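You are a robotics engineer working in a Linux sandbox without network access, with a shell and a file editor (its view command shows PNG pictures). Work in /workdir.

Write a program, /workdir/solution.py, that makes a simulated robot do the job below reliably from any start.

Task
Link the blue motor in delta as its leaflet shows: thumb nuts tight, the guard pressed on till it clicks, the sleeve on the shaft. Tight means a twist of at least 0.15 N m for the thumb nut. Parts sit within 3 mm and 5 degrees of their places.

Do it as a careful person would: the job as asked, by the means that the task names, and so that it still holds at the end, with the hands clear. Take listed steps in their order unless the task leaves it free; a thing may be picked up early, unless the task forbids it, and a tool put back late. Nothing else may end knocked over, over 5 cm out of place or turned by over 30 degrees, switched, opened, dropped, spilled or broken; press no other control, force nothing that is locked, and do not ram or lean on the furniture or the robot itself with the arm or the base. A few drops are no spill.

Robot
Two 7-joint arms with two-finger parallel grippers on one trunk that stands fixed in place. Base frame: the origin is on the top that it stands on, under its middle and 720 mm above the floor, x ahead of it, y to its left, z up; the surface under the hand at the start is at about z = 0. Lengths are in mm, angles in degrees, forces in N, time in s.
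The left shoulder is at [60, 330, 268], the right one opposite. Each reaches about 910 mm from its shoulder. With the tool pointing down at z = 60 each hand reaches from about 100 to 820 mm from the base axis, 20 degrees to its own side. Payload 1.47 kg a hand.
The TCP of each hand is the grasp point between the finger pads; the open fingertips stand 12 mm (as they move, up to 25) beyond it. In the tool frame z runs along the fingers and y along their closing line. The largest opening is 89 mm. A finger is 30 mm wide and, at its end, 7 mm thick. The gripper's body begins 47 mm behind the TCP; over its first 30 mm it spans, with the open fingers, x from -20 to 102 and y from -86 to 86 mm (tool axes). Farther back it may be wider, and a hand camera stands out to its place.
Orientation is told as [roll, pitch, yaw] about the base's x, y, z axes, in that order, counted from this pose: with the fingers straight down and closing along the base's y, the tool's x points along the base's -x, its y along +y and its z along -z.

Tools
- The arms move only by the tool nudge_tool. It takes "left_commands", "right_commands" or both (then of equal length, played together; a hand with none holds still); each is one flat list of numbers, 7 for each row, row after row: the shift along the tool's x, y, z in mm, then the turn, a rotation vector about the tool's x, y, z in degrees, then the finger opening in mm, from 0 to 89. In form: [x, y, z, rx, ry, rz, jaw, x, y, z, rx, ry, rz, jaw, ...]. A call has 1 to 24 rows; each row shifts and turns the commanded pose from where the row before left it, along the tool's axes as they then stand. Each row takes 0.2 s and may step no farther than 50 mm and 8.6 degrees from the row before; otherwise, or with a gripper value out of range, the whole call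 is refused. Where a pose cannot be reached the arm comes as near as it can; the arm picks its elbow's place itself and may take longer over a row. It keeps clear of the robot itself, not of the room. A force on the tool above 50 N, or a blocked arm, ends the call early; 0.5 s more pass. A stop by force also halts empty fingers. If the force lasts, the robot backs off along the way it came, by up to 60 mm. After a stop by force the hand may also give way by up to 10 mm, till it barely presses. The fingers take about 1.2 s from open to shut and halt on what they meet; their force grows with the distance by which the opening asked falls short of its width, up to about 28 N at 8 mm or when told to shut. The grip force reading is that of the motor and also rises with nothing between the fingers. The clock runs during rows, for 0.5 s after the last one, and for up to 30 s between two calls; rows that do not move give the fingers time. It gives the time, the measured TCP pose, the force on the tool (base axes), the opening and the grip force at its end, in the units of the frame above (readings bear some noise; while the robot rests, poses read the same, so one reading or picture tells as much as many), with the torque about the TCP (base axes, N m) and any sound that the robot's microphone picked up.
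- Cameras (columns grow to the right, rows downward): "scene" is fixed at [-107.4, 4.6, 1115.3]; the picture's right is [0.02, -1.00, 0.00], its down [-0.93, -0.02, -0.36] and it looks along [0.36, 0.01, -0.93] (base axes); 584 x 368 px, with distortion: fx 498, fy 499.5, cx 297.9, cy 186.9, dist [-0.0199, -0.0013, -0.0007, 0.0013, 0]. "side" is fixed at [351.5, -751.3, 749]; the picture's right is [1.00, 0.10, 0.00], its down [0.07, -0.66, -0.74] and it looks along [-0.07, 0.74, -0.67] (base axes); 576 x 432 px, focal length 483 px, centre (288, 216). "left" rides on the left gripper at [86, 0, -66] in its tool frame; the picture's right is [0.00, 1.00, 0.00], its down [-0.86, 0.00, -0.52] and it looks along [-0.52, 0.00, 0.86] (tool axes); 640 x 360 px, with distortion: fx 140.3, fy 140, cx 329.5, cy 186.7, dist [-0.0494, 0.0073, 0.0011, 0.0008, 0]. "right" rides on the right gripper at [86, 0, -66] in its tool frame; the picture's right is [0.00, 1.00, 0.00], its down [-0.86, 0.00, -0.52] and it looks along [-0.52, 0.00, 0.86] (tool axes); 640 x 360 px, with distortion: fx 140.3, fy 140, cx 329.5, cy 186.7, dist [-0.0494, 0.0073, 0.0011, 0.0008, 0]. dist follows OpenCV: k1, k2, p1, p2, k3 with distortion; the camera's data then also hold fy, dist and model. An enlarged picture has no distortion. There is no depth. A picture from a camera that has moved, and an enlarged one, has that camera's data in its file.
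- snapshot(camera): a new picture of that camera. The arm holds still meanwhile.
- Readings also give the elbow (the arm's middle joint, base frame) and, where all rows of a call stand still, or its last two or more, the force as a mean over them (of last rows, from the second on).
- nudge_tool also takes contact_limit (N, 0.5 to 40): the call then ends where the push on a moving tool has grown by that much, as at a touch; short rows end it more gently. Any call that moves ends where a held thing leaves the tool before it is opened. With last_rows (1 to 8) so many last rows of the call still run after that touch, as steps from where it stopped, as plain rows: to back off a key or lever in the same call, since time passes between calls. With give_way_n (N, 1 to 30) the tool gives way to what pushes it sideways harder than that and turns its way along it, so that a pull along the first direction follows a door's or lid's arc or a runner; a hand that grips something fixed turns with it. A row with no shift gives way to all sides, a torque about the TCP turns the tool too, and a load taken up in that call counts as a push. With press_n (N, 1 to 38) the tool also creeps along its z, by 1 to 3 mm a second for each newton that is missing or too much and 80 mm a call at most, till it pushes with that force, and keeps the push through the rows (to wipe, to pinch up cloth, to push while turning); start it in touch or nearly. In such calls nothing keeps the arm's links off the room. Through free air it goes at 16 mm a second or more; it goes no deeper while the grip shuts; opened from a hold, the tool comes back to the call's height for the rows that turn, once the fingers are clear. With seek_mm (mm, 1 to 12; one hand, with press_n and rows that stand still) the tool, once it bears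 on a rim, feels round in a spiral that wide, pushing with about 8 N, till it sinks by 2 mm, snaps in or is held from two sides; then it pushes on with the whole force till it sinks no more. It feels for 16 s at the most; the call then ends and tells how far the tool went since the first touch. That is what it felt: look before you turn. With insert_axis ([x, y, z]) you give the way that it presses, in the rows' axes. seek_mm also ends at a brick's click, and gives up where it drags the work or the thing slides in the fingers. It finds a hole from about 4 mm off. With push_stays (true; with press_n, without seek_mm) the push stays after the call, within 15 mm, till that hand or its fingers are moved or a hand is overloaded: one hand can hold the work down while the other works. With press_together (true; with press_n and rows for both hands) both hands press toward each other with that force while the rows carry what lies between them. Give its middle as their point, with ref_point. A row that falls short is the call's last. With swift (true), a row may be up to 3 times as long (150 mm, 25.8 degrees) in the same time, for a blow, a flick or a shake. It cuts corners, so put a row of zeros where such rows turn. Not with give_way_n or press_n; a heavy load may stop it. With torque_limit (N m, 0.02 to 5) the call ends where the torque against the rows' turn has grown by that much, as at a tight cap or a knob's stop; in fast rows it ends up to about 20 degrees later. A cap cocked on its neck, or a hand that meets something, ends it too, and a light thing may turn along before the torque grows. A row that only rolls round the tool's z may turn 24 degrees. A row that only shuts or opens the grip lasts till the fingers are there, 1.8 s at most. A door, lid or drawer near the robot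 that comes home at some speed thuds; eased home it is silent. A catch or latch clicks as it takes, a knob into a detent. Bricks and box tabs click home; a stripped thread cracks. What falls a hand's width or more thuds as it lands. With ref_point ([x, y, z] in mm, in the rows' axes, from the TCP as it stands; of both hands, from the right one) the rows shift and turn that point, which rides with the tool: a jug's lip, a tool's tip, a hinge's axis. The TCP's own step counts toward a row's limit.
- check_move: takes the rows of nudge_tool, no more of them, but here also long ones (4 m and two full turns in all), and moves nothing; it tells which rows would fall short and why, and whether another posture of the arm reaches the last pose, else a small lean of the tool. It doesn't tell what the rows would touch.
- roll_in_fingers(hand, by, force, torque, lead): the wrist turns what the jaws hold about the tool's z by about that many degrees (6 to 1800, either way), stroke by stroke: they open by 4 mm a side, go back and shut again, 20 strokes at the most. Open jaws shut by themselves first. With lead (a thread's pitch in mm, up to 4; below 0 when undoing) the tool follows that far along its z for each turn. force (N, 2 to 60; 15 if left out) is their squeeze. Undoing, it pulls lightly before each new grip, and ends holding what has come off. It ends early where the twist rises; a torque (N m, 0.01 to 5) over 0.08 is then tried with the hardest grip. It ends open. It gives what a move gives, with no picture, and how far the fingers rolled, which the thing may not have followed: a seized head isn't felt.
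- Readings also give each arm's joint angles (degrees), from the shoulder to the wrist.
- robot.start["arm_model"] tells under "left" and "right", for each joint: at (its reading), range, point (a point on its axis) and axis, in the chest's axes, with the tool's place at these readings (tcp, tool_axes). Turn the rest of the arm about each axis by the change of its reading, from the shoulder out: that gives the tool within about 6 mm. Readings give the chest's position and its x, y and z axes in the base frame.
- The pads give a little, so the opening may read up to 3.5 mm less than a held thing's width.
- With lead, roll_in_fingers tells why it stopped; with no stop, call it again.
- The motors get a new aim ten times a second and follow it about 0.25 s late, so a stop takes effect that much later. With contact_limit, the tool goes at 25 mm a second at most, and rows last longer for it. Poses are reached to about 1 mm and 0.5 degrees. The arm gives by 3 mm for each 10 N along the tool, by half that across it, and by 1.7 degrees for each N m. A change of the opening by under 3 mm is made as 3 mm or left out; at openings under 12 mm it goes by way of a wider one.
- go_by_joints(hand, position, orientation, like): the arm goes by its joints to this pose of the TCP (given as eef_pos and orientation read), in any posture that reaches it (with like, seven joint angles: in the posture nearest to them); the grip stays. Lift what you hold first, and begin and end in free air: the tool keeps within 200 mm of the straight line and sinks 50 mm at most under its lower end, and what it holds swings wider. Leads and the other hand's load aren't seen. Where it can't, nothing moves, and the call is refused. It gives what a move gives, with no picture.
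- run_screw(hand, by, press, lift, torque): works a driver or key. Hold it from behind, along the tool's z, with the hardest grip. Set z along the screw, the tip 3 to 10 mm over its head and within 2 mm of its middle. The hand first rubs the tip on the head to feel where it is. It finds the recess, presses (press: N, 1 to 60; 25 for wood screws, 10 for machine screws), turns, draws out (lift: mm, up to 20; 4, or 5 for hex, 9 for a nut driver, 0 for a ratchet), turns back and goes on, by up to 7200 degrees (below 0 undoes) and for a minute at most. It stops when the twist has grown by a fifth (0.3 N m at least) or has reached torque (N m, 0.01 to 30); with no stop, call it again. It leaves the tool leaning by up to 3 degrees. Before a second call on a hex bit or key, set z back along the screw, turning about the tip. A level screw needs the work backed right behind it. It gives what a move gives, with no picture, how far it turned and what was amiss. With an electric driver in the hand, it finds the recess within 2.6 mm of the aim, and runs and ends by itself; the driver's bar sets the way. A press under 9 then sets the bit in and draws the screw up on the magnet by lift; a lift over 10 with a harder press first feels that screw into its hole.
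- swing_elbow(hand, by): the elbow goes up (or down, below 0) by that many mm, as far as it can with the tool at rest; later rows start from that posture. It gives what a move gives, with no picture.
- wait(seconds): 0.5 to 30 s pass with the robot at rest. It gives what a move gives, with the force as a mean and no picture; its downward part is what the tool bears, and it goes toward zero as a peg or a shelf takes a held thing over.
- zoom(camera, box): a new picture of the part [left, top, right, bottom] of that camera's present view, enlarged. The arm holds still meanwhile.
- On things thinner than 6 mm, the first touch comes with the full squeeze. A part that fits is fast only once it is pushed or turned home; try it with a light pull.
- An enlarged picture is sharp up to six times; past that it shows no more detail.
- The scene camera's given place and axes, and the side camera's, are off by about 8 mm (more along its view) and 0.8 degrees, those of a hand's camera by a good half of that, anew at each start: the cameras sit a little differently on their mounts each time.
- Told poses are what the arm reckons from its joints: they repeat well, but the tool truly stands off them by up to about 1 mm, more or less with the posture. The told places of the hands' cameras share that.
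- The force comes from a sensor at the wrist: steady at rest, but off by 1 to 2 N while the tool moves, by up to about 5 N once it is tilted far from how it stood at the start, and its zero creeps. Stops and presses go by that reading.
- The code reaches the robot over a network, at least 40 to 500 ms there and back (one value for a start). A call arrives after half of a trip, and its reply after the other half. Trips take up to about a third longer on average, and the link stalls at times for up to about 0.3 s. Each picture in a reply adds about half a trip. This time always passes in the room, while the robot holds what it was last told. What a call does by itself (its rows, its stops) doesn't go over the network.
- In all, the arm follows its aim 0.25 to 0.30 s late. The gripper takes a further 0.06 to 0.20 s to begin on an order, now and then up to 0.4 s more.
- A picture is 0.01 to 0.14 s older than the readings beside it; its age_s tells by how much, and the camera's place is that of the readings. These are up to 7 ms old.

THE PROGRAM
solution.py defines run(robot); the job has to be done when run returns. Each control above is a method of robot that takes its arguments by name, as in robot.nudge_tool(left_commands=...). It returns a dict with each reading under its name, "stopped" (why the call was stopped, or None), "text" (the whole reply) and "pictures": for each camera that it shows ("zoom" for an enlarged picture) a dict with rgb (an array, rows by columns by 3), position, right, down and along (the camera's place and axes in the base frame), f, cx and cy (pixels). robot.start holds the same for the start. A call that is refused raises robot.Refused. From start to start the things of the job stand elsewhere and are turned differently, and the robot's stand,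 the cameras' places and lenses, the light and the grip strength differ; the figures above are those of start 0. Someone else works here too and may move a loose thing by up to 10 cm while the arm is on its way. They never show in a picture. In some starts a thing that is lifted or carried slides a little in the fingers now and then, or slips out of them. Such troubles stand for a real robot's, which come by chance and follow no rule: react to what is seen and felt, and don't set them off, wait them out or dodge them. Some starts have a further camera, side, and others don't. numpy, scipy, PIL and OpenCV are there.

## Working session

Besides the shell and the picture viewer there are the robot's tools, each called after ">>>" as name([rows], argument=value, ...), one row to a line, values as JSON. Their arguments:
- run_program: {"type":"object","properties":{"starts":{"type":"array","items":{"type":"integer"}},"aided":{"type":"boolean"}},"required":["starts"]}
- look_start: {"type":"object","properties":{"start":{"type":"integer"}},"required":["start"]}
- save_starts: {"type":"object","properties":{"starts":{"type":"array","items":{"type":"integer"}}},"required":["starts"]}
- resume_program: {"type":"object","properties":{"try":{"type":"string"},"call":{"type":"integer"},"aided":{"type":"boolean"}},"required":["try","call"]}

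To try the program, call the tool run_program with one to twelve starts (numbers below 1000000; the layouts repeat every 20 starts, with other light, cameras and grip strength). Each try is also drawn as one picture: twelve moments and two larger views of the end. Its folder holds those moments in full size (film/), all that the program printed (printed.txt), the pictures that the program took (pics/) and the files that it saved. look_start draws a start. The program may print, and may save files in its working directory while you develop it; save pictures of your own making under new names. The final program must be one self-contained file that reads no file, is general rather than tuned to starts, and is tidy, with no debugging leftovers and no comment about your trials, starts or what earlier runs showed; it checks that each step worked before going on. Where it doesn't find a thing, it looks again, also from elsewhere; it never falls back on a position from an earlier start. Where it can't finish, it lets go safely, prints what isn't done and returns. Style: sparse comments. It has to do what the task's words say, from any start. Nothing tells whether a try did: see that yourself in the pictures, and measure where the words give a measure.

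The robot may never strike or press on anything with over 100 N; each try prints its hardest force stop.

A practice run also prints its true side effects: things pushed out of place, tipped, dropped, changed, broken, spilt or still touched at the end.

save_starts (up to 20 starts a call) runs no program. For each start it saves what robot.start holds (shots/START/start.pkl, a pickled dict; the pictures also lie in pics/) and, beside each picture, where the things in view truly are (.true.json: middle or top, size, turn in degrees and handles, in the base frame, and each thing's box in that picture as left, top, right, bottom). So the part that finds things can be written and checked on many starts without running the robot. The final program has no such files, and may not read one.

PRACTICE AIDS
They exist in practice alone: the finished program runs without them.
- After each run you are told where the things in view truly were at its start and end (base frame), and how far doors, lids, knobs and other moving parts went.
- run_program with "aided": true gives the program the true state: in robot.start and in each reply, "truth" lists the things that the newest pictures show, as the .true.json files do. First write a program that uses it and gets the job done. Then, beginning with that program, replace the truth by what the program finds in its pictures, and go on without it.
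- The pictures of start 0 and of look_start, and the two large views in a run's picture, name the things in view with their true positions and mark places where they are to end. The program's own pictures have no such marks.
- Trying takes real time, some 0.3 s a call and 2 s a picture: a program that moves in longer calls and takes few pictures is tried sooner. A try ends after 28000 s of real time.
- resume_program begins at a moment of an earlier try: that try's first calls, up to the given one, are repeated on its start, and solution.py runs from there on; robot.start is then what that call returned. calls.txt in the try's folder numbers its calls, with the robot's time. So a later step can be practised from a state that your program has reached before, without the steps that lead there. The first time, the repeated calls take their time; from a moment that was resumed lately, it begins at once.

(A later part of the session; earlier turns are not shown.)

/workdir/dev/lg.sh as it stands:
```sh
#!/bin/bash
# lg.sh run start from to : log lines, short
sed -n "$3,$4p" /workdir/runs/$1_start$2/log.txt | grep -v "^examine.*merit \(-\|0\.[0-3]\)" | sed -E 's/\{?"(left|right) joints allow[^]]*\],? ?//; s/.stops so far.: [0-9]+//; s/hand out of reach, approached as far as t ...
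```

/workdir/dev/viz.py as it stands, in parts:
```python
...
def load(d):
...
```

```bash
cd /workdir; grep -B8 -A3 "unwind WARN" runs/015_start0/log.txt | cut -c1-260; grep -c "" runs/015_start0/calls.txt; grep -B1 -A1 go_by_joints runs/015_start0/calls.txt | cut -c1-300; python3 - <<'EOF'
import pickle
S=pickle.load(open('/workdir/shots/0/start.pkl','rb'))
for k,v in S['arm_model']['right'].items(): print(k,v)
print([k for k in S])
for n in (1,2,3): 
    S=pickle.load(open(f'/workdir/shots/{n}/start.pkl','rb')); print(S['left_joint angles'],S['right_joint angles'],S['arm_model']['left']['point'][0], S['chest position'])
EOF
```

```text
  #917 t=1212.0 l n=5 [184.0, -161.5, 42.6] [-0.2, 0.4, 89.8] F [0.1, -0.2, -0.2] Tz 0.01 o 21.4 q7 -23.0 {'contact_limit': 6} 
  #918 t=1213.8 l n=6 [184.1, -161.8, 32.6] [-0.2, 0.4, 89.8] F [0.1, 0.0, 1.9] Tz 0.0 o 21.4 q7 -23.4 {'contact_limit': 4} 
  #919 t=1215.1 l n=1 [184.2, -161.8, 31.7] [0.3, 0.4, 89.8] F [0.1, -0.1, 0.1] Tz -0.01 o 31.6 q7 -24.0  
  #920 t=1216.5 l n=4 [184.1, -161.6, 92.8] [0.3, 0.6, 90.3] F [0.3, 0.0, 0.2] Tz -0.01 o 32.0 q7 -21.2  
put_down -> [ 185.  -138.7   10.9] z[ 0. -1. -0.] x-89.9
attempt -> False
  #921 check left hand would fall short: row 1, 2, 3, 4, 5 (row 1: the arm would meet the other arm; short by 163.0 mm and 0.0 degrees; another posture of the arm reaches the last pose)
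  #922 t=1217.5 l n=4 [183.8, -161.5, 116.8] [0.3, 0.6, 90.2] F [0.2, -0.3, 0.0] Tz 0.0 o 31.6 q7 -20.0  
unwind WARN
  #923 t=1220.0 l n=0 [329.7, 400.3, 299.6] [0.2, -0.1, -165.0] F [0.2, -0.2, -0.3] Tz 0.0 o 31.6 q7 16.8 {'hand': 'left', 'position': [330.0, 400.0, 300.0], 'orientation': [0, 0, -165.0], 'like': [-15, -30, 0, 100, 0, 90, 0]} 
  #925 t=1222.1 l n=6 [149.5, 599.5, 290.9] [-0.3, 0.1, -160.1] F [0.5, -0.1, 0.0] Tz -0.01 o 32.0 q7 -10.1  
END real=1686 cpu=86
925
922 1217.5 s nudge_tool
923 1220.0 s go_by_joints
924 1220.1 s check_move
at [44.39, -25.97, -0.84, 114.42, -0.37, 91.52, -136.39]
range [[-175.0, 175.0], [-116.0, 118.0], [-175.0, 175.0], [-3.0, 181.0], [-175.0, 175.0], [-95.0, 178.0], [-175.0, 175.0]]
point [[60.0, -330.0, 0.0], [60.0, -330.0, 0.0], [-31.7, -419.7, 263.5], [2.6, -387.3, 286.4], [249.3, -152.9, 373.1], [249.3, -152.9, 373.1], [304.3, -100.4, 276.2]]
axis [[0.0, 0.0, 1.0], [-0.6995, 0.7146, 0.0], [-0.3129, -0.3063, 0.899], [-0.69, 0.7238, 0.0064], [0.7236, 0.6897, 0.0269], [-0.6899, 0.7239, 0.0], [0.0003, 0.0003, -1.0]]
slides [False, False, False, False, False, False, False]
tcp [304.3, -100.4, 126.4]
tool_axes [[-1.0, -0.0003, -0.0003], [-0.0003, 1.0, 0.0003], [0.0003, 0.0003, -1.0]]
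['stopped', 'text', 'time_s', 'left_eef_pos', 'left_orientation', 'left_force', 'left_ft_torque', 'left_opening', 'left_grasp_force', 'left_joint angles', 'left_elbow', 'right_eef_pos', 'right_orientation', 'right_force', 'right_ft_torque', 'right_opening', 'right_grasp_force', 'right_joint angles', 'right_elbow', 'chest position', 'chest axes', 'pictures', 'arm_model']
[69.6, -26.2, -27.9, 111.9, -12.0, 91.6, -136.2] [68.7, -32.8, -27.5, 115.5, -14.5, 94.2, -136.0] [60.0, 330.0, 0.0] [-0.0, 0.1, 267.9]
[38.6, -17.7, -2.9, 115.8, -0.9, 81.7, -144.0] [63.8, -39.0, -24.7, 119.3, -15.2, 96.9, -137.7] [60.0, 330.0, 0.0] [-0.1, 0.1, 268.0]
[44.0, -30.1, -11.9, 123.9, -5.9, 85.7, -145.9] [61.1, -34.3, -24.3, 126.2, -13.5, 85.9, -138.4] [60.0, 330.0, 0.0] [0.0, 0.0, 268.0]
```

```bash
cd /workdir; n=$(grep -n "thumb nut 1" runs/020_start10/log.txt | head -1 | cut -d: -f1); dev/lg.sh 020 10 $n $((n+105)) 230
```

```text
attempt ======== thumb nut 1 t=259.2 real=562 cpu=77
  #176 t=263.9 l n=0 [252.8 49.2 233.3] [0.1 0.1 -179.5] F [0.1 -0.5 -0.3] Tz 0.0 o 44.8 q 40 -26 14 141 7 65 50 ez 553 {'hand': 'left' 'by': 300.0} {'left SHORT': 'row 1'}
  #178 t=266.1 l n=6 [364.2 45.5 103.9] [0.0 -6.0 -159.1] F [0.0 -0.1 -0.2] Tz 0.0 o 30.1 q 31 3 10 135 7 45 57 ez 558  }
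approach -> True
examine -> #179 nut [350.6  42.7  21.4] tilt 0 x-1 merit 0.90
recheck -> True
  #181 t=270.4 l n=8 [362.5 43.4 102.6] [-0.1 -6.0 -176.0] F [0.2 0.0 -0.5] Tz -0.01 o 30.1 q 31 4 11 134 5 46 42 ez 557  }
approach -> True
pick left nut hold 9 [360.3  43.5  43.5] z[-0.1  -0.01 -0.99] x4.3
  #182 t=272.8 l n=5 [360.3 43.6 57.6] [0.0 -5.8 -175.9] F [0.4 -0.3 -0.2] Tz -0.01 o 30.1 q 31 10 11 136 4 38 43 ez 548 {cl6} }
  #183 t=274.6 l n=5 [360.6 43.5 43.9] [0.1 -5.8 -175.9] F [0.2 -0.2 -0.1] Tz -0.01 o 30.1 q 31 12 10 137 4 36 43 ez 545 {cl6} }
  #184 t=275.8 l n=1 [360.6 43.5 44.0] [0.1 -5.8 -175.4] F [0.4 -0.3 0.1] Tz 0.0 o 20.3 q 32 12 10 137 4 36 43 ez 545  }
  #185 t=277.3 l n=4 [363.5 44.1 103.1] [0.1 -6.2 -175.9] F [0.1 -0.3 -0.5] Tz -0.01 o 20.3 q 31 4 11 134 5 46 42 ez 557  }
sight_held [-6.6 -0.  34.8] z[-0.1   0.   -0.99] x-45.1
sight_held -> #186 True [-5.7  0.1 34.2] z[-0.11  0.   -0.99] x-45.2 0.85
pick -> True
  #188 t=280.3 l n=9 [282.2 -33.5 220.4] [0.0 -6.1 165.5] F [0.2 -0.2 -0.1] Tz -0.01 o 20.3 q 37 -4 19 122 6 67 39 ez 564  }
  #189 t=281.5 l n=1 [282.3 -33.0 206.9] [0.0 -6.2 165.5] F [0.3 -0.2 -0.3] Tz 0.0 o 20.3 q 37 -4 19 124 6 65 39 ez 564 {cl8} }
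sight_held [-5.7  0.1 34.2] z[-0.11  0.   -0.99] x-45.2
sight_held -> #190 True [-5.5  0.1 34. ] z[-0.1   0.   -0.99] x-45.2 0.92
sight_motor -> #191 True [253.4   9.6 155.3] z[-0.  0.  1.] x0.2 0.7
  #193 t=283.3 l n=1 [282.4 -33.0 207.3] [0.0 -6.2 165.0] F [0.2 -0.2 -0.2] Tz -0.01 o 20.3 q 37 -4 19 124 6 65 38 ez 564  }
line_up -> [282.3 -32.5 195.6] z[-0.1   0.03 -0.99] x-14.8
  #194 t=285.0 l n=6 [283.1 -32.6 198.3] [0.0 -6.2 165.1] F [0.8 -0.3 0.4] Tz -0.01 o 20.0 q 37 -3 19 124 6 63 38 ez 563 {cl5} {'stopped': ' 6 (left hand): force by as much as was asked; the commanded pose now li' }
  #195 t=292.3 l n=5 [283.2 -32.8 198.2] [0.4 -5.6 163.0] F [0.6 -0.9 0.4] Tz 0.02 o 19.6 q 37 -4 20 125 6 62 36 ez 564 {'press_n': 8 'seek_mm': 4} {'stopped': ' 5 (left hand): it sank and bears again or is held from two sides; th
  #196 t=293.4 l n=2 [283.0 -30.8 199.2] [0.1 -5.9 165.2] F [6.5 -3.9 -16.7] Tz -0.01 o 19.6 q 36 -4 20 125 6 63 38 ez 564  }
insert -> WARN off [0.73 1.73 3.62] load [0. 0. 0.]
  #198 t=294.4 l n=1 [282.8 -30.9 199.3] [0.1 -5.9 165.2] F [6.1 -3.5 -16.7] Tz 0.02 o 19.6 q 36 -4 20 125 6 63 38 ez 564  }
sight_held [-5.5  0.1 34. ] z[-0.1   0.   -0.99] x-45.2
sight_held -> #199 True [-5.4  0.2 34.3] z[-0.11 -0.   -0.99] x-45.2 0.88
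sight_motor -> #200 True [253.4  11.2 155.9] z[-0.  0.  1.] x0.2 0.71
  #202 t=296.2 l n=1 [279.3 -28.4 202.0] [-0.1 -6.8 165.2] F [0.9 2.2 -29.5] Tz -0.03 o 19.6 q 36 -4 19 125 6 64 38 ez 564  }
  #204 t=297.5 l n=8 [282.1 -33.5 294.8] [0.2 -6.3 163.5] F [-0.2 0.2 -0.7] Tz 0.0 o 0.0 q 36 -7 19 112 6 79 37 ez 565  {'stopped': ' 3 (left hand): the held thing left the tool; the commanded pose is now the measured one' }
line_up -> False
look_for_dropped WARN
  #205 t=299.0 l n=1 [282.0 -33.6 315.1] [0.2 -6.2 163.4] F [0.2 -0.1 -0.3] Tz 0.0 o 59.9 q 36 -7 19 109 6 82 37 ez 565  }
  #210 t=304.7 l n=6 [237.3 36.8 250.6] [-0.1 0.0 121.1] F [0.0 -0.1 0.2] Tz -0.01 o 59.9 q 42 -27 14 138 7 68 -6 ez 553  }
sight_motor -> #211 True [250.6   5.5 155.9] z[-0.  0.  1.] x-3.1 0.77
examine -> #214 nut [291.  -29.7 176.8] tilt 90 x-9 merit 0.40
attempt -> False
attempt ======== thumb nut 1 t=304.7 real=688 cpu=100
  #222 t=331.2 l n=17 [149.6 600.0 290.6] [0.0 0.0 -159.8] F [0.3 -0.1 -0.2] Tz -0.01 o 59.9 q -13 -55 -38 138 -30 90 -17 ez 470  }
  #223 t=332.8 l n=0 [150.5 599.8 290.7] [0.0 0.0 -159.8] F [0.3 0.0 -0.1] Tz 0.0 o 59.9 q -58 -40 -10 140 -7 79 -44 ez 527 {'hand': 'left' 'by': 300.0} {'left SHORT': 'row 1'}
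  #225 t=337.1 r n=15 [182.6 -150.7 104.6] [0.3 -0.1 -162.1] F [0.4 -0.3 0.0] Tz 0.01 o 29.5 q 18 -57 46 172 42 63 6 ez 458  }
approach -> True
examine -> #226 nut [ 180.3 -148.3   21.4] tilt 0 x-3 merit 0.93
recheck -> True
  #227 t=341.0 r n=0 [182.7 -150.7 104.7] [0.1 -0.1 -162.1] F [0.9 -1.4 -1.3] Tz 0.0 o 29.5 q 30 -50 32 174 30 56 16 ez 491 {'hand': 'right' 'by': 300.0} {'right SHORT': 'row 1'}
  #229 t=342.5 r n=2 [180.5 -147.1 104.7] [-0.4 0.0 -172.1] F [0.3 0.0 0.4] Tz 0.01 o 29.5 q 38 -48 23 174 22 52 33 ez 501  }
approach -> True
pick right nut hold 0 [ 180.3 -148.3   44.4] z[ 0. -0. -1.] x7.7
  #230 t=345.0 r n=5 [179.8 -149.1 58.2] [0.0 0.1 -172.2] F [0.3 -0.2 0.1] Tz 0.0 o 29.5 q 39 -36 27 178 25 38 33 ez 533 {cl6} }
  #231 t=346.7 r n=5 [179.5 -149.0 43.6] [0.4 0.1 -172.2] F [0.3 -0.4 0.4] Tz 0.01 o 29.5 q 38 -30 28 178 26 32 33 ez 544 {cl6} }
  #232 t=348.2 r n=1 [179.5 -149.1 43.6] [0.4 0.1 -172.2] F [0.2 -0.6 0.5] Tz 0.01 o 20.9 q 38 -30 28 178 26 32 33 ez 544  }
  #233 t=349.8 r n=4 [180.1 -148.5 104.5] [0.1 -0.1 -172.7] F [-0.1 -0.2 -0.3] Tz 0.02 o 20.9 q 38 -47 24 174 22 53 33 ez 502  }
sight_held [ 0.8  0.  33.7] z[ 0. -0. -1.] x-0.0
sight_held -> #234 True [ 0.9 -0.2 33.7] z[-0.  0. -1.] x0.0 0.92
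pick -> True
  #235 t=351.2 r n=0 [180.1 -148.3 104.3] [0.1 -0.1 -172.7] F [0.1 0.0 -0.5] Tz 0.01 o 20.9 q 42 -46 18 175 17 52 37 ez 506 {'hand': 'right' 'by': 300.0} {'right SHORT': 'row 1'}
  #237 t=354.1 r n=10 [266.6 -36.0 221.0] [0.2 0.2 -152.9] F [0.5 -0.3 0.3] Tz 0.02 o 20.9 q 40 -22 14 139 5 62 23 ez 559  }
  #238 t=355.2 r n=1 [267.0 -36.0 220.2] [0.2 0.2 -153.0] F [0.2 -0.3 0.3] Tz 0.01 o 20.9 q 40 -22 14 139 5 62 23 ez 559 {cl8} {'stopped': ' 1 (right hand): force by as much as was asked; the commanded pose now l' }
  #239 t=356.1 r n=1 [267.2 -35.8 220.3] [0.4 -0.5 -153.0] F [0.1 -0.3 0.7] Tz 0.01 o 20.9 q 40 -21 14 138 5 63 23 ez 560  }
  #241 t=358.6 r n=8 [267.7 -36.0 220.3] [0.0 -0.2 177.2] F [0.0 0.0 -0.1] Tz 0.01 o 20.9 q 34 -22 19 139 8 62 50 ez 558  }
  #242 t=359.8 r n=1 [267.7 -35.9 220.2] [0.0 -0.3 177.3] F [-0.4 -0.3 0.2] Tz 0.01 o 20.9 q 34 -22 19 139 8 62 50 ez 558 {cl8} {'stopped': ' 1 (right hand): force by as much as was asked; the commanded pose now l' }
  #243 t=360.7 r n=1 [267.7 -35.8 220.2] [0.0 -0.3 176.8] F [0.1 0.0 0.1] Tz 0.01 o 20.9 q 34 -22 19 139 8 62 51 ez 558  }
  #245 t=364.0 r n=12 [268.1 -36.1 220.6] [0.6 -0.2 -123.3] F [0.0 0.1 -0.5] Tz 0.0 o 20.9 q 43 -21 11 139 4 62 -5 ez 560  }
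  #246 t=365.1 r n=1 [268.2 -35.7 220.1] [0.6 -0.2 -123.4] F [-0.4 -0.1 0.5] Tz 0.02 o 20.9 q 43 -21 11 139 4 62 -5 ez 560 {cl8} {'stopped': ' 1 (right hand): force by as much as was asked; the commanded pose now l' }
  #247 t=366.1 r n=1 [268.5 -36.5 220.0] [0.1 -0.4 -122.8] F [0.3 0.0 0.3] Tz 0.01 o 20.9 q 43 -21 11 139 4 62 -6 ez 560  }
  #249 t=368.7 r n=8 [268.0 -36.5 220.9] [0.3 -0.1 -93.2] F [-0.4 0.3 -0.2] Tz 0.02 o 20.9 q 47 -21 7 139 3 62 -34 ez 560  }
  #250 t=369.9 r n=1 [268.2 -36.5 219.8] [0.3 -0.1 -93.0] F [0.1 -0.1 0.5] Tz 0.01 o 20.9 q 47 -21 7 139 3 62 -34 ez 560 {cl8} {'stopped': ' 1 (right hand): force by as much as was asked; the commanded pose now l' }
  #251 t=370.8 r n=1 [267.9 -36.4 220.5] [0.3 -0.1 -93.0] F [0.3 -0.2 0.1] Tz 0.01 o 20.9 q 47 -21 7 139 3 62 -34 ez 560  }
  #253 t=373.3 r n=8 [269.4 -36.1 219.9] [0.1 -0.3 -63.3] F [-0.5 -1.0 4.5] Tz -0.01 o 20.9 q 51 -20 3 139 1 62 -63 ez 561  }
  #254 t=374.5 r n=1 [269.5 -35.8 219.9] [0.1 -0.3 -63.3] F [0.1 0.0 0.6] Tz 0.01 o 20.9 q 51 -20 4 139 1 62 -63 ez 561 {cl8} {'stopped': ' 1 (right hand): force by as much as was asked; the commanded pose now l' }
  #255 t=375.4 r n=1 [268.7 -36.7 219.6] [0.2 -0.3 -63.3] F [1.2 0.0 2.4] Tz 0.0 o 20.9 q 51 -21 4 139 1 62 -63 ez 561  }
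  #257 t=381.1 r n=24 [267.9 -35.6 219.7] [0.1 -0.3 147.3] F [0.2 -0.3 -0.5] Tz 0.02 o 20.9 q 25 -23 27 138 12 63 77 ez 556  }
  #258 t=382.2 r n=1 [267.6 -35.1 219.5] [0.1 -0.4 147.3] F [-0.4 -0.4 0.6] Tz 0.02 o 20.9 q 25 -23 27 138 12 63 77 ez 556 {cl8} {'stopped': ' 1 (right hand): force by as much as was asked; the commanded pose now l' }
  #259 t=383.1 r n=1 [267.7 -35.1 220.5] [0.1 -0.4 146.8] F [-0.3 -0.6 0.1] Tz 0.01 o 20.9 q 25 -23 27 138 12 63 78 ez 556  }
  #261 t=388.8 r n=24 [269.8 -36.4 279.8] [0.3 -0.4 -48.2] F [0.1 -0.1 -0.1] Tz 0.0 o 20.9 q 52 -23 3 131 1 72 -78 ez 558  }
  #262 t=390.3 r n=4 [269.3 -36.2 220.2] [0.1 -0.5 -32.9] F [0.3 -0.3 -0.4] Tz 0.01 o 20.9 q 54 -21 1 139 -0 62 -92 ez 561  }
  #263 t=391.5 r n=1 [269.7 -36.1 219.2] [0.1 -0.4 -33.0] F [-0.1 -0.1 0.5] Tz 0.01 o 20.9 q 54 -20 1 139 -0 62 -92 ez 561 {cl8} {'stopped': ' 1 (right hand): force by as much as was asked; the commanded pose now l' }
  #264 t=392.4 r n=1 [268.5 -36.0 220.4] [0.1 -0.4 -32.9] F [0.0 -0.3 -0.1] Tz 0.01 o 20.9 q 54 -21 1 139 -0 62 -92 ez 561  }
  #266 t=398.1 r n=24 [269.2 -35.9 280.4] [-0.1 -0.1 172.6] F [-0.3 0.1 -0.3] Tz 0.01 o 20.9 q 26 -25 24 130 11 73 52 ez 553  }
  #267 t=400.8 r n=10 [269.0 -35.8 220.5] [0.0 -0.3 116.6] F [-0.1 0.2 0.0] Tz 0.0 o 20.9 q 17 -25 34 138 16 64 104 ez 552  }
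  #268 t=402.0 r n=1 [268.9 -35.7 219.3] [0.0 -0.3 116.6] F [-0.3 -0.5 0.6] Tz 0.01 o 20.9 q 17 -25 34 138 16 64 104 ez 552 {cl8} {'stopped': ' 1 (right hand): force by as much as was asked; the commanded pose now l' }
  #269 t=402.9 r n=1 [267.9 -35.8 220.2] [0.0 -0.3 117.1] F [0.2 -0.2 0.0] Tz 0.02 o 20.9 q 17 -25 34 138 16 64 104 ez 552  }
  #270 t=404.1 r n=0 [268.0 -35.3 220.5] [0.1 -0.3 117.1] F [-0.3 0.0 0.0] Tz 0.01 o 20.9 q 30 -22 22 139 10 62 109 ez 557 {'hand': 'right' 'by': 300.0} {'right SHORT': 'row 1'}
  #272 t=409.8 r n=24 [268.0 -35.3 279.3] [-0.2 0.0 -67.1] F [0.2 0.0 -0.2] Tz 0.0 o 20.9 q 58 -23 -3 131 -1 72 -57 ez 559  }
```

```bash
cd /workdir; ls; wc -l src/*.py; cat dev/build.sh; cat src/a_geom.py src/b_view.py
```

```text
__pycache__
dev
pics
runs
shots
solution.py
src
src_bak_2119
start0
   82 src/a_geom.py
   74 src/b_view.py
  393 src/c_fit.py
  167 src/d_arm.py
  289 src/e_room.py
  301 src/f_bench.py
  353 src/g_job.py
   92 src/harness.py
   27 src/t_collect.py
    1 src/t_full.py
   33 src/t_geo.py
    6 src/t_quick.py
   24 src/t_reach.py
 1842 total
#!/bin/bash
# build.sh [test file]: joins the parts; with a test file the harness is added
cd /workdir
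cat src/[a-g]_*.py > /tmp/joined.py
if [ -n "$1" ]; then cat /tmp/joined.py src/harness.py src/$1 > solution.py; else cp /tmp/joined.py solution.py; fi
cp /tmp/joined.py dev/sol.py
python3 -m py_compile solution.py
"""Links the motor in delta: three links, six thumb nuts, the guard and the shaft sleeve.

Poses are 4x4 matrices in mm. The motor's frame has its origin in the middle of the
terminal plate's top, z up and the shaft toward -y.
"""
import collections
import contextlib
import functools
import heapq
import itertools

import cv2
import numpy as np
from numpy.linalg import inv, norm
from scipy import ndimage
from scipy.optimize import least_squares
from scipy.spatial import ConvexHull
from scipy.spatial.transform import Rotation

X, Y, Z = np.eye(3)


# ---------------------------------------------------------------- poses

def frame(position=(0, 0, 0), axes=np.eye(3)):
    pose = np.eye(4)
    pose[:3, :3], pose[:3, 3] = axes, position
    return pose


def shift(x=0.0, y=0.0, z=0.0):
    return frame((x, y, z))


def turn(axis, degrees=1.0):
    return frame(axes=cv2.Rodrigues(np.multiply(axis, np.radians(degrees)))[0])


def apply(pose, points):
    return np.asarray(points, float) @ pose[:3, :3].T + pose[:3, 3]


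def rotvec(pose):
    return Rotation.from_matrix(pose[:3, :3]).as_rotvec(degrees=True)


def unit(vector):
    return vector / norm(vector)


def angle(a, b):
    return np.degrees(np.arccos(np.clip(unit(a) @ unit(b), -1, 1)))


def heading(vector):
    return np.degrees(np.arctan2(vector[1], vector[0]))


def wrap(degrees):
    return (degrees + 180) % 360 - 180


def swing(a, b):
    """The shortest turn that takes direction a to direction b."""
    axis = np.cross(a, b)
    return turn(axis / norm(axis) if norm(axis) > 1e-9 else X, angle(a, b))


def pointing_down(position, toward):
    """A tool pose with the fingers down and the camera's side toward that heading."""
    return frame(position) @ turn(Z, toward) @ turn(X, 180)


def bearing(tool):
    """Where the camera's side of a tool would face with its lean taken out."""
    return heading((tool[0, 0] - tool[1, 1], tool[1, 0] + tool[0, 1]))


def gap(a, b):
    return norm(a[:3, 3] - b[:3, 3])


# ---------------------------------------------------------------- pictures

class View:
    """A picture with its camera; that of a hand follows the arm's present calibration."""

    def __init__(self, picture, arm=None, tool=None):
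        self.arm, self.tool = arm, tool
        self.jaw = arm.opening if arm else None
        self.rgb = cv2.GaussianBlur(np.asarray(picture['rgb'], np.float32), (0, 0), 0.8)
        self.focal = np.array([picture['f'], picture.get('fy', picture['f'])], float)
        self.centre = np.array([picture['cx'], picture['cy']], float)
        self.dist = picture.get('dist')
        self.told = frame(picture['position'],
                          np.c_[picture['right'], picture['down'], picture['along']])

    @property
    def pose(self):
        return self.tool @ self.arm.mount if self.arm else self.told

    @property
    def white(self):
        return self.arm.white if self.arm else np.ones(3, np.float32)

    def pixels(self, local):
        xy = local[..., :2] / np.maximum(local[..., 2:], 1e-3)
        if self.dist is not None:
            r2 = np.minimum((xy ** 2).sum(-1, keepdims=True), 9)
            xy = xy * (1 + self.dist[0] * r2 + self.dist[1] * r2 ** 2)
        return xy * self.focal + self.centre

    def project(self, points):
        return self.pixels(apply(inv(self.pose), points))

    def ray(self, uv):
        way = self.pose[:3, :3] @ [*((np.asarray(uv) - self.centre) / self.focal), 1]
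        return way / norm(way)

    def at_height(self, uv, z):
        eye, way = self.pose[:3, 3], self.ray(uv)
        return eye + way * (z - eye[2]) / min(way[2], -1e-3)

    def scale(self, point):
        """Pixels per mm at that point."""
        return self.focal[0] / max(apply(inv(self.pose), point)[2], 1)

    def shows(self, uv, margin=0):
        height, width = self.rgb.shape[:2]
        return np.all((uv >= margin) & (uv <= np.array([width, height]) - 1 - margin), axis=-1)

    def sample(self, uv):
        colours = cv2.remap(self.rgb, uv.astype(np.float32), None, cv2.INTER_LINEAR,
                            borderMode=cv2.BORDER_REPLICATE)
        return colours / self.white


def find_plate(views):
    """The place where a light patch is flanked by the motor's blue, summed over views."""
    grid = np.stack(np.meshgrid(np.arange(100, 600, 2.5), np.arange(-450, 450, 2.5),
                                [PLATE_Z], indexing='ij'), -1)[:, :, 0]
    total = np.zeros(grid.shape[:2])
    for view in views:
        uv = view.project(grid)
        rgb = view.sample(uv) * view.shows(uv)[..., None]
        blue = (rgb[..., 2] > 1.35 * rgb[..., 0] + 4).astype(float)
        light = ((rgb.min(-1) > 70) & (rgb[..., 0] > 0.9 * rgb[..., 2])
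                 & (rgb[..., 2] > 0.58 * rgb[..., 0])).astype(float)
        ends = ndimage.uniform_filter(blue, (24, 12))
        flanks = np.sqrt(np.abs(np.roll(ends, 32, 1) * np.roll(ends, -30, 1)))
        total += ndimage.uniform_filter(light, (32, 44)) ** 3 * flanks
    total = ndimage.gaussian_filter(total, 2)
    best = np.unravel_index(total.argmax(), total.shape)
    return grid[best] if total[best] > 0.15 else None
```

```bash
cd /workdir; cat src/c_fit.py
```

```text
# ---------------------------------------------------------------- shapes

class Solid:
    """A convex piece of a model, or a flat mark that shows toward `facing`."""

    def __init__(self, points, tone=None, facing=None, hole=False):
        self.points, self.tone = np.array(points, float), tone
        self.facing, self.hole = facing, hole
        self.planes = None
        if facing is None:
            self.planes = np.unique(ConvexHull(self.points).equations.round(5), axis=0)

    def moved(self, pose):
        facing = None if self.facing is None else pose[:3, :3] @ self.facing
        return Solid(apply(pose, self.points), self.tone, facing, self.hole)

    def distance(self, points):
        return (points @ self.planes[:, :3].T + self.planes[:, 3]).max(-1)

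    def entry(self, eye, rays, grow=0.0):
        """The share of each ray at which it enters the solid, infinite if it misses."""
        slopes = rays @ self.planes[:, :3].T
        slopes[np.abs(slopes) < 1e-9] = 1e-9
        cuts = (grow - self.planes[:, :3] @ eye - self.planes[:, 3]) / slopes
        first = np.where(slopes < 0, cuts, -np.inf).max(1)
        return np.where(first < np.where(slopes > 0, cuts, np.inf).min(1), first, np.inf)


def block(low, high, bevel=0.0):
    """The corners of a box, its edges rounded off by the bevel."""
    points = []
    for signs in itertools.product((-1, 1), repeat=3):
        corner = np.where(np.array(signs) > 0, high, low) - bevel * np.array(signs)
        for way in ((1, 0, 0), (0, 1, 0), (0, 0, 1), (1, 1, 0), (1, 0, 1), (0, 1, 1)):
            points.append(corner + bevel * np.multiply(signs, way) / norm(way))
    return np.unique(points, axis=0)


def lathe(profile, x=0.0, y=0.0, sides=20):
    """The points of a turned body about z, from (radius, height) pairs."""
    return [(x + r * np.cos(a), y + r * np.sin(a), z) for r, z in profile
            for a in np.arange(sides) * 2 * np.pi / sides]


PLATE_Z, BOARD, TABLE = 155.4, -146.0, -155.4
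STUDS = [(x, y) for y in (-40, 0, 40) for x in (20, -20)]
PLATE = [Solid(block((-42.9, -59.9, -4.6), (42.9, 59.9, 0), 1.5), 'cream')] + [
    Solid(lathe([(2.7, 0.3), (2.7, 11), (1.7, 12)], x, y), 'brass') for x, y in STUDS]
SHAFT_TIP = shift(0, -129.8, -79) @ turn(X, 90) @ turn(Z, 90)
MOTOR_REAR = (0, 116, -79)
SHAFT = [Solid(lathe([(7, -29), (7, -0.6), (6.4, 0)]), 'steel')]
LINK = [Solid(block((-7.9, -7.3, 1.7), (7.9, 7.3, 10.8), 1.5), 'blue'),
        Solid(block((-27.7, -6.9, 0), (27.7, 6.9, 1.7)), 'brass')] + [
    Solid(lathe([(3.1, 0.85)], x), 'brass', way, True) for x in (-20, 20) for way in (Z, -Z)]
NUT = [Solid(lathe([(10.3, 11), (10.3, 23)], sides=24), 'black'),
       Solid(lathe([(7.3, 0), (7.3, 11)]), 'brass'),
       Solid(lathe([(3.15, 23)]), 'bore', Z), Solid(lathe([(3, 0)]), 'bore', -Z)]
SLEEVE = [Solid(lathe([(10.9, 0), (10.9, 30.8), (9.4, 32.7)]), 'yellow'),
          Solid(lathe([(7, 0)]), 'bore', -Z)]
GUARD = [Solid(lathe([(10.4, 36), (12.7, 56)]), 'black'),
         Solid(block((-46.5, -63.5, 0), (46.5, 63.5, 36)), 'grey'),
         Solid(block((-46.5, -63.5, 36), (46.5, 63.5, 36)), 'grey', Z)]
SHEET = np.array([(x, y, z) for x, z in ((0, 0), (134, 265)) for y in (-210, 210)], float)
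LEAFLET = [Solid(SHEET, 'cream', Z - 2 * X)]


def fingertip(opening):
    return np.interp(opening, (40, 89), (25, 12))


def fingers(opening):
    tip = fingertip(opening)
    pad = block((-15, opening / 2, tip - 55), (15, opening / 2 + 7, tip))
    back = block((-9, opening / 2, tip - 70), (9, opening / 2 + 14, tip - 9))
    return [Solid(part * (1, side, 1)) for part in (pad, back) for side in (-1, 1)]


# ---------------------------------------------------------------- fitting shapes to pictures

# How the log of red, green and blue changes from a tone out to its surroundings.
CONTRAST = {'black': (0.6, 0.5, 0.4), 'bore': (0.5, 0.5, 0.5), 'blue': (0.9, 0.2, -0.8),
            'brass': (-0.45, -0.45, 0.9), 'yellow': (-0.45, -0.55, 1.0), 'grey': (1.0, 0, -1.0),
            'cream': (-0.9, -0.4, 0), 'steel': (0.5, 0, -0.5)}
FREE = (20, 20, 20, 30, 30, 30)
SWELL = 1.0


def blockers_of(view, scene):
    blockers = list(scene)
    if view.arm:
        blockers.append((fingers(view.jaw), view.tool))
    return blockers


def blocked(points, view, blockers):
    hidden = np.zeros(len(points), bool)
    for solids, pose in blockers:
        eye, local = apply(inv(pose), view.pose[:3, 3]), apply(inv(pose), points)
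        for solid in solids:
            if solid.planes is not None:
                hidden |= solid.entry(eye, local - eye, 0.8) < 1
    return hidden


def outline(model, pose, view, blockers):
    """Visible points on the model's outlines, their outward normals in the picture, their solids."""
    to_camera = inv(view.pose) @ pose
    eye = inv(to_camera)[:3, 3]
    points, normals, pieces = [np.zeros((0, 3))], [np.zeros((0, 2))], [np.zeros(0, int)]
    for number, solid in enumerate(model):
        if solid.facing is not None and (eye - solid.points[0]) @ solid.facing < 0:
            continue
        uv = view.pixels(apply(to_camera, solid.points))
        a = cv2.convexHull(uv.astype(np.float32), returnPoints=False).ravel()
        b = np.roll(a, -1)
        sides = uv[b] - uv[a]
        lengths = norm(sides, axis=1) + 1e-9
        ends = np.cumsum(lengths)
        count = int(np.clip(ends[-1] / 4, 6, 150))
        along = (np.arange(count) + 0.5) * ends[-1] / count
        k = np.searchsorted(ends, along)
        share = ((ends[k] - along) / lengths[k])[:, None]
        points.append(share * solid.points[a[k]] + (1 - share) * solid.points[b[k]])
        normals.append(sides[k, ::-1] * (1, -1) / lengths[k, None] * (-1 if solid.hole else 1))
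        pieces.append([number] * count)
    points, normals, pieces = (np.concatenate(a) for a in (points, normals, pieces))
    seen = view.shows(view.pixels(apply(to_camera, points)), 4)
    seen &= ~blocked(apply(pose, points), view, blockers)
    for solid in model:
        if solid.planes is not None:
            seen &= solid.entry(eye, points - eye, -0.8 if len(model) == 1 else -0.25) > 0.99
    return points[seen], normals[seen], pieces[seen]


def contrasts_of(model, pieces):
    return np.array([CONTRAST[solid.tone] for solid in model])[pieces]


def find_edges(view, uv, normals, contrasts, reach):
    """How far along each normal the likeliest edge lies, in pixels, and its strength."""
    step = max(0.7, reach / 12)
    count = int(reach / step) + 3
    offsets = np.arange(-count, count + 1) * step
    lines = uv[:, None] + offsets[:, None] * normals[:, None]
    aside = normals[:, None, ::-1] * (1.3, -1.3)
    colours = (view.sample(lines - aside) + view.sample(lines) + view.sample(lines + aside)) / 3
    slopes = (colours[:, 2:] - colours[:, :-2]) / (2 * min(step, 1.5))
    level = ndimage.uniform_filter1d(colours, max(3, int(6 / step) | 1), 1)[:, 1:-1]
    slopes /= level + 12
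    strength = np.maximum((slopes * contrasts[:, None]).sum(-1), 0) + 0.35 * norm(slopes, axis=-1)
    offsets = offsets[1:-1]
    peak = (strength[:, 1:-1] >= strength[:, 2:]) & (strength[:, 1:-1] >= strength[:, :-2])
    near = np.exp(-(offsets[1:-1] / reach) ** 2)
    rows, best = np.arange(len(uv)), (strength[:, 1:-1] * peak * near).argmax(1) + 1
    before, top, after = (strength[rows, best + k] for k in (-1, 0, 1))
    fine = np.clip(0.5 * (before - after) / (before - 2 * top + after - 1e-9), -0.5, 0.5)
    return offsets[best] + fine * step, top * peak[rows, best - 1]


def match(model, pose, view, blockers, reach):
    """Outline points with the edge found for each: points, normals, solids, misses, trust."""
    points, normals, pieces = outline(model, pose, view, blockers)
    if len(points) == 0:
        return points, normals, pieces, np.zeros(0), np.zeros(0)
    misses, strength = find_edges(view, view.project(apply(pose, points)), normals,
                                  contrasts_of(model, pieces), reach)
    return points, normals, pieces, misses, np.clip((strength - 0.015) / 0.035, 0, 1)


def fit(model, pose, views, leeway=FREE, reaches=(4, 2, 1, 0.5), axes=np.eye(3), scene=(),
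        expected=None):
    """Moves the model onto the edges in the views.

    leeway gives the likely shift (mm) and turn (degrees) from the expected pose, about the axes;
    reaches the distances (mm) at which edges are looked for, round by round. Blur makes things
    look fatter or thinner, so each solid's outline may also swell a little.
    """
    heart = np.concatenate([solid.points for solid in model]).mean(0)
    expected = pose if expected is None else expected
    blockers = [blockers_of(view, scene) for view in views]
    spread = np.r_[leeway, [SWELL] * len(model)] + 1e-3
    for reach in reaches:
        centre, slopes, misses, trusts = apply(pose, heart), [], [], []
        for view, hiding in zip(views, blockers):
            pixels = max(2.0, reach * view.scale(centre))
            points, normals, pieces, miss, trust = match(model, pose, view, hiding, pixels)
            points = apply(pose, points)
            local = apply(inv(view.pose), points)
            pull = normals * view.focal / local[:, 2:]
            pull = np.c_[pull, -(pull * local[:, :2]).sum(1) / local[:, 2]] @ view.pose[:3, :3].T
            slopes.append(np.c_[pull @ axes, np.radians(np.cross(points - centre, pull)) @ axes,
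                                np.eye(len(model))[pieces]] / pixels)
            misses.append(miss / pixels)
            trusts.append(trust)
        slopes, misses, trusts = (np.concatenate(a) for a in (slopes, misses, trusts))
        moved = np.r_[(centre - apply(expected, heart)) @ axes, rotvec(pose @ inv(expected)) @ axes,
                      np.zeros(len(model))]
        step, stiff = 0 * spread, 0.5 / spread ** 2 / max(reach, 0.5) ** 2
        for width in (0.7, 0.4, 0.3):
            weighted = slopes.T * trusts / (1 + ((misses - slopes @ step) / width) ** 2) ** 2
            step = np.linalg.solve(weighted @ slopes + np.diag(stiff),
                                   weighted @ misses - stiff * moved)
        pose = frame(centre + axes @ step[:3]) @ turn(axes @ step[3:6]) @ frame(-centre) @ pose
    return pose


def support(model, pose, view, scene=()):
    """The share of the model's visible outline that has an edge under it."""
    *_, misses, trust = match(model, pose, view, blockers_of(view, scene), 3.0)
    return (trust / (1 + (misses / 1.3) ** 4)).sum() / (len(trust) + 3)


def relief(model, pose, view, scene=()):
    """The share of a light model's visible outline at which the surroundings are darker."""
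    points, normals, _ = outline(model, pose, view, blockers_of(view, scene))
    if len(points) < 10:
        return 0.0
    uv = view.project(apply(pose, points))
    inner, outer = (view.sample(uv[:, None] + side * normals[:, None] * [[2], [4], [6]]).sum((1, 2))
                    for side in (-1, 1))
    return np.clip(np.log((inner + 50) / (outer + 50)) / 0.15, -1, 1).mean()


def slide(model, pose, view, radius, level=False, scene=(), count=3):
    """The best few poses, with scores, from shifting the model about in the picture."""
    points, normals, pieces = outline(model, pose, view, blockers_of(view, scene))
    if len(points) < 10:
        return [(0.0, pose)]
    every = len(points) // 120 + 1
    points, normals = apply(pose, points[::every]), normals[::every]
    contrasts = contrasts_of(model, pieces[::every])
    centre = points.mean(0)
    scale, cells = view.scale(centre), int(np.clip(radius * 1.1, 6, 16))
    step = radius * scale / cells
    shifts = np.stack(np.meshgrid(*[np.arange(-cells, cells + 1) * step] * 2), -1)
    uv = view.project(points)[:, None] + shifts.reshape(-1, 2)
    across = max(0.8 * step, 1.5) * normals[:, None]
    change = np.log((view.sample(uv + across) + 12) / (view.sample(uv - across) + 12))
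    score = np.clip((change * contrasts[:, None]).sum(-1), -0.15, 0.3).mean(0) / 0.3
    if model[0].tone in ('black', 'blue', 'yellow'):
        heart = model[0].points.mean(0)
        inner = view.project(apply(pose, heart + 0.7 * (model[0].points[::3] - heart)))
        inner = view.sample(inner[:, None] + shifts.reshape(-1, 2))
        score += 0.3 * has_tone(model[0].tone, inner).mean(0)
    score = score.reshape(shifts.shape[:2])
    peaks = np.argwhere(score == ndimage.maximum_filter(score, 3))
    found = []
    for i, j in sorted(peaks, key=lambda ij: -score[tuple(ij)])[:count]:
        way = view.pose[:3, :2] @ shifts[i, j] / scale
        if level:
            way = view.at_height(view.project(centre + way), centre[2]) - centre
        found.append((score[i, j], frame(way) @ pose))
    return found


def track(model, pose, view, radius, leeway=FREE, axes=np.eye(3), scene=()):
    """The model's pose within about that radius of the one given, and its support."""
    reaches = [reach for reach in (5, 3) if reach < radius / 2] + [2, 1.5, 1, 0.5]
    found = []
    for _, guess in [(0, pose)] + slide(model, pose, view, radius, leeway[2] < 1, scene):
        guess = fit(model, guess, [view], leeway, reaches, axes, scene, pose)
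        found.append((guess, support(model, guess, view, scene)))
    return max(found, key=lambda pair: pair[1])


def adjust_mount(sightings):
    """The camera's mount and the plate's pose that explain sightings from several sides."""
    seen = [(view.tool, inv(view.pose) @ pose) for view, pose in sightings]

    def poses(x):
        return MOUNT @ frame(x[:3]) @ turn(x[3:6]), frame(x[6:9]) @ turn(Z, x[9])

    def misses(x):
        mount, plate = poses(x)
        errors = [inv(plate) @ tool @ mount @ pose for tool, pose in seen]
        return np.concatenate([x[:3] / 8, x[3:6] / 0.3] + [
            np.r_[error[:3, 3] / 0.5, rotvec(error) / 0.25] for error in errors])

    x = [0] * 6 + [*sightings[0][1][:3, 3], heading(sightings[0][1][:3, 0])]
    for loss in ('soft_l1', 'cauchy'):
        x = least_squares(misses, x, loss=loss, f_scale=2).x
    return poses(x)


# ---------------------------------------------------------------- telling the parts

def spins(step, *leans, full=360):
    return [turn(Z, yaw) @ lean for lean in leans for yaw in range(0, full, step)]


MODELS = {'link': LINK, 'nut': NUT, 'guard': GUARD, 'sleeve': SLEEVE}
ENDS = [np.eye(4), turn(X, 180)]
RESTS = {'link': spins(15, *ENDS, full=180) + spins(15, turn(X, 90)),
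         'nut': ENDS + spins(30, turn(Y, 90)),
         'guard': spins(10, np.eye(4), full=180),
         'sleeve': ENDS + spins(30, turn(Y, 90))}
LEANS = {'link': spins(20, turn(Y, 15), turn(X, 30)), 'nut': spins(45, turn(Y, 60), turn(Y, 120)),
         'guard': [], 'sleeve': []}
SPOTS = {'dark': ((-0.4, -0.4, -0.2), 6, 21, 0.14, ('nut', 'guard')),
         'blue': ((-1, 0, 1), 3, 16, 0.3, ('link',)),
         'yellow': ((0.4, 0.6, -1), 5, 23, 0.3, ('sleeve', 'nut'))}


@functools.lru_cache
def corners(kind):
    return np.concatenate([solid.points for solid in MODELS[kind]])


def middle(kind, pose):
    return apply(pose, (corners(kind).min(0) + corners(kind).max(0)) / 2)


def resting(kind, pose, floor):
    """The pose in which a part let go like that comes to lie."""
    up = pose[2, :3]
    ups = [Z * 1.2, -Z] + ([Y, -Y] if kind == 'link' else [unit(up * (1, 1, 0) + 1e-6 * X)])
    level = swing(pose[:3, :3] @ max(ups, key=lambda way: way @ up), Z) @ frame(axes=pose[:3, :3])
    over = (middle(kind, pose) - middle(kind, level)) * (1, 1, 0)
    return frame(over + (floor - apply(level, corners(kind))[:, 2].min()) * Z) @ level


def spots(view, centre, radius, pitch=1.5):
    """Dark, blue and yellow patches of a part's size, near a point and at its height."""
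    steps = np.arange(-radius - 24, radius + 24, pitch)
    grid = centre + np.stack(np.meshgrid(steps, steps, [0], indexing='ij'), -1)[:, :, 0]
    uv = view.project(grid)
    logs = np.log(view.sample(uv) + 10)
    inside = view.shows(uv, 2) & (norm(grid - centre, axis=-1) < radius)
    found = []
    for name, (weights, core, ring, least, _) in SPOTS.items():
        feature = ndimage.gaussian_filter(logs @ weights, 1.5 / pitch)
        around = [np.roll(feature, np.round(ring / pitch * np.array([np.cos(a), np.sin(a)]))
                          .astype(int), (0, 1)) for a in np.arange(16) * np.pi / 8]
        score = ndimage.gaussian_filter(feature, core / pitch / 1.4) - np.sort(around, 0)[11]
        peaks = (score == ndimage.maximum_filter(score, int(20 / pitch))) & (score > least) & inside
        found += [(score[i, j] / least, name, grid[i, j]) for i, j in np.argwhere(peaks)]
    found.sort(key=lambda spot: -spot[0])
    return [spot[1:] for spot in found
            if not blocked(spot[2][None], view, blockers_of(view, ()))[0]]


def has_tone(tone, rgb):
    red, green, blue = np.moveaxis(rgb + 4, -1, 0)
    pale = rgb.min(-1) + 12 > 0.7 * rgb.max(-1)
    golden = (blue < 0.53 * green) | (green > 0.84 * red) & (blue < 0.8 * green) & (green > 170)
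    return {'black': pale & (green < 125), 'grey': pale, 'blue': blue > 1.35 * red,
            'brass': golden, 'yellow': golden}[tone]


def agreement(model, pose, view, scene=()):
    """The share of the model's visible face that has its colour, piece by piece."""
    solids = [solid for solid in model if solid.planes is not None]
    eye, shares, counts = apply(inv(pose), view.pose[:3, 3]), [], []
    for solid in solids:
        centre = solid.points.mean(0)
        points = np.concatenate([centre + share * (solid.points - centre)
                                 for share in np.arange(0.25, 0.9, 0.15)])
        entries = np.array([other.entry(eye, points - eye, 0 if other is solid else 0.7)
                            for other in solids])
        points = apply(pose, points[entries.argmin(0) == solids.index(solid)])
        uv = view.project(points)
        uv = uv[view.shows(uv) & ~blocked(points, view, blockers_of(view, scene))]
        if len(uv):
            shares.append(has_tone(solid.tone, view.sample(uv[None])).mean())
            counts.append(len(uv) / len(solid.points) * (1 if solid is solids[0] else 0.5))
    return np.average(shares, weights=counts) if counts else 0.0


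def merit(kind, pose, view, scene=()):
    model = MODELS[kind]
    return support(model, pose, view, scene) * (0.3 + 0.7 * agreement(model, pose, view, scene))


def identify(kind, view, uv, floor, scene=()):
    """The best pose, and its merit, of such a part near that pixel, lying on that height."""
    model = MODELS[kind]
    heart = model[0].points.mean(0)
    guesses, found = [], []
    for number, lean in enumerate(RESTS[kind] + LEANS[kind]):
        height = floor + apply(lean, heart)[2] - apply(lean, corners(kind))[:, 2].min()
        pose = frame(view.at_height(uv, height)) @ lean @ frame(-heart)
        score, pose = slide(model, pose, view, 9, True, scene, 1)[0]
        guesses.append((score, pose, number >= len(RESTS[kind])))
    guesses.sort(key=lambda guess: -guess[0])
    for leaning, count in ((False, 5), (True, 3)):
        for pose in [guess[1] for guess in guesses if guess[2] == leaning][:count]:
            tilt = 15 * leaning
            pose = fit(model, pose, [view], (20, 20, 4, tilt, tilt, 30), (4, 3, 2, 1.5, 1, 1, 0.5),
                       scene=scene)
            found.append((pose, merit(kind, pose, view, scene) - 0.05 * leaning))
    return max(found, key=lambda pair: pair[1])
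```

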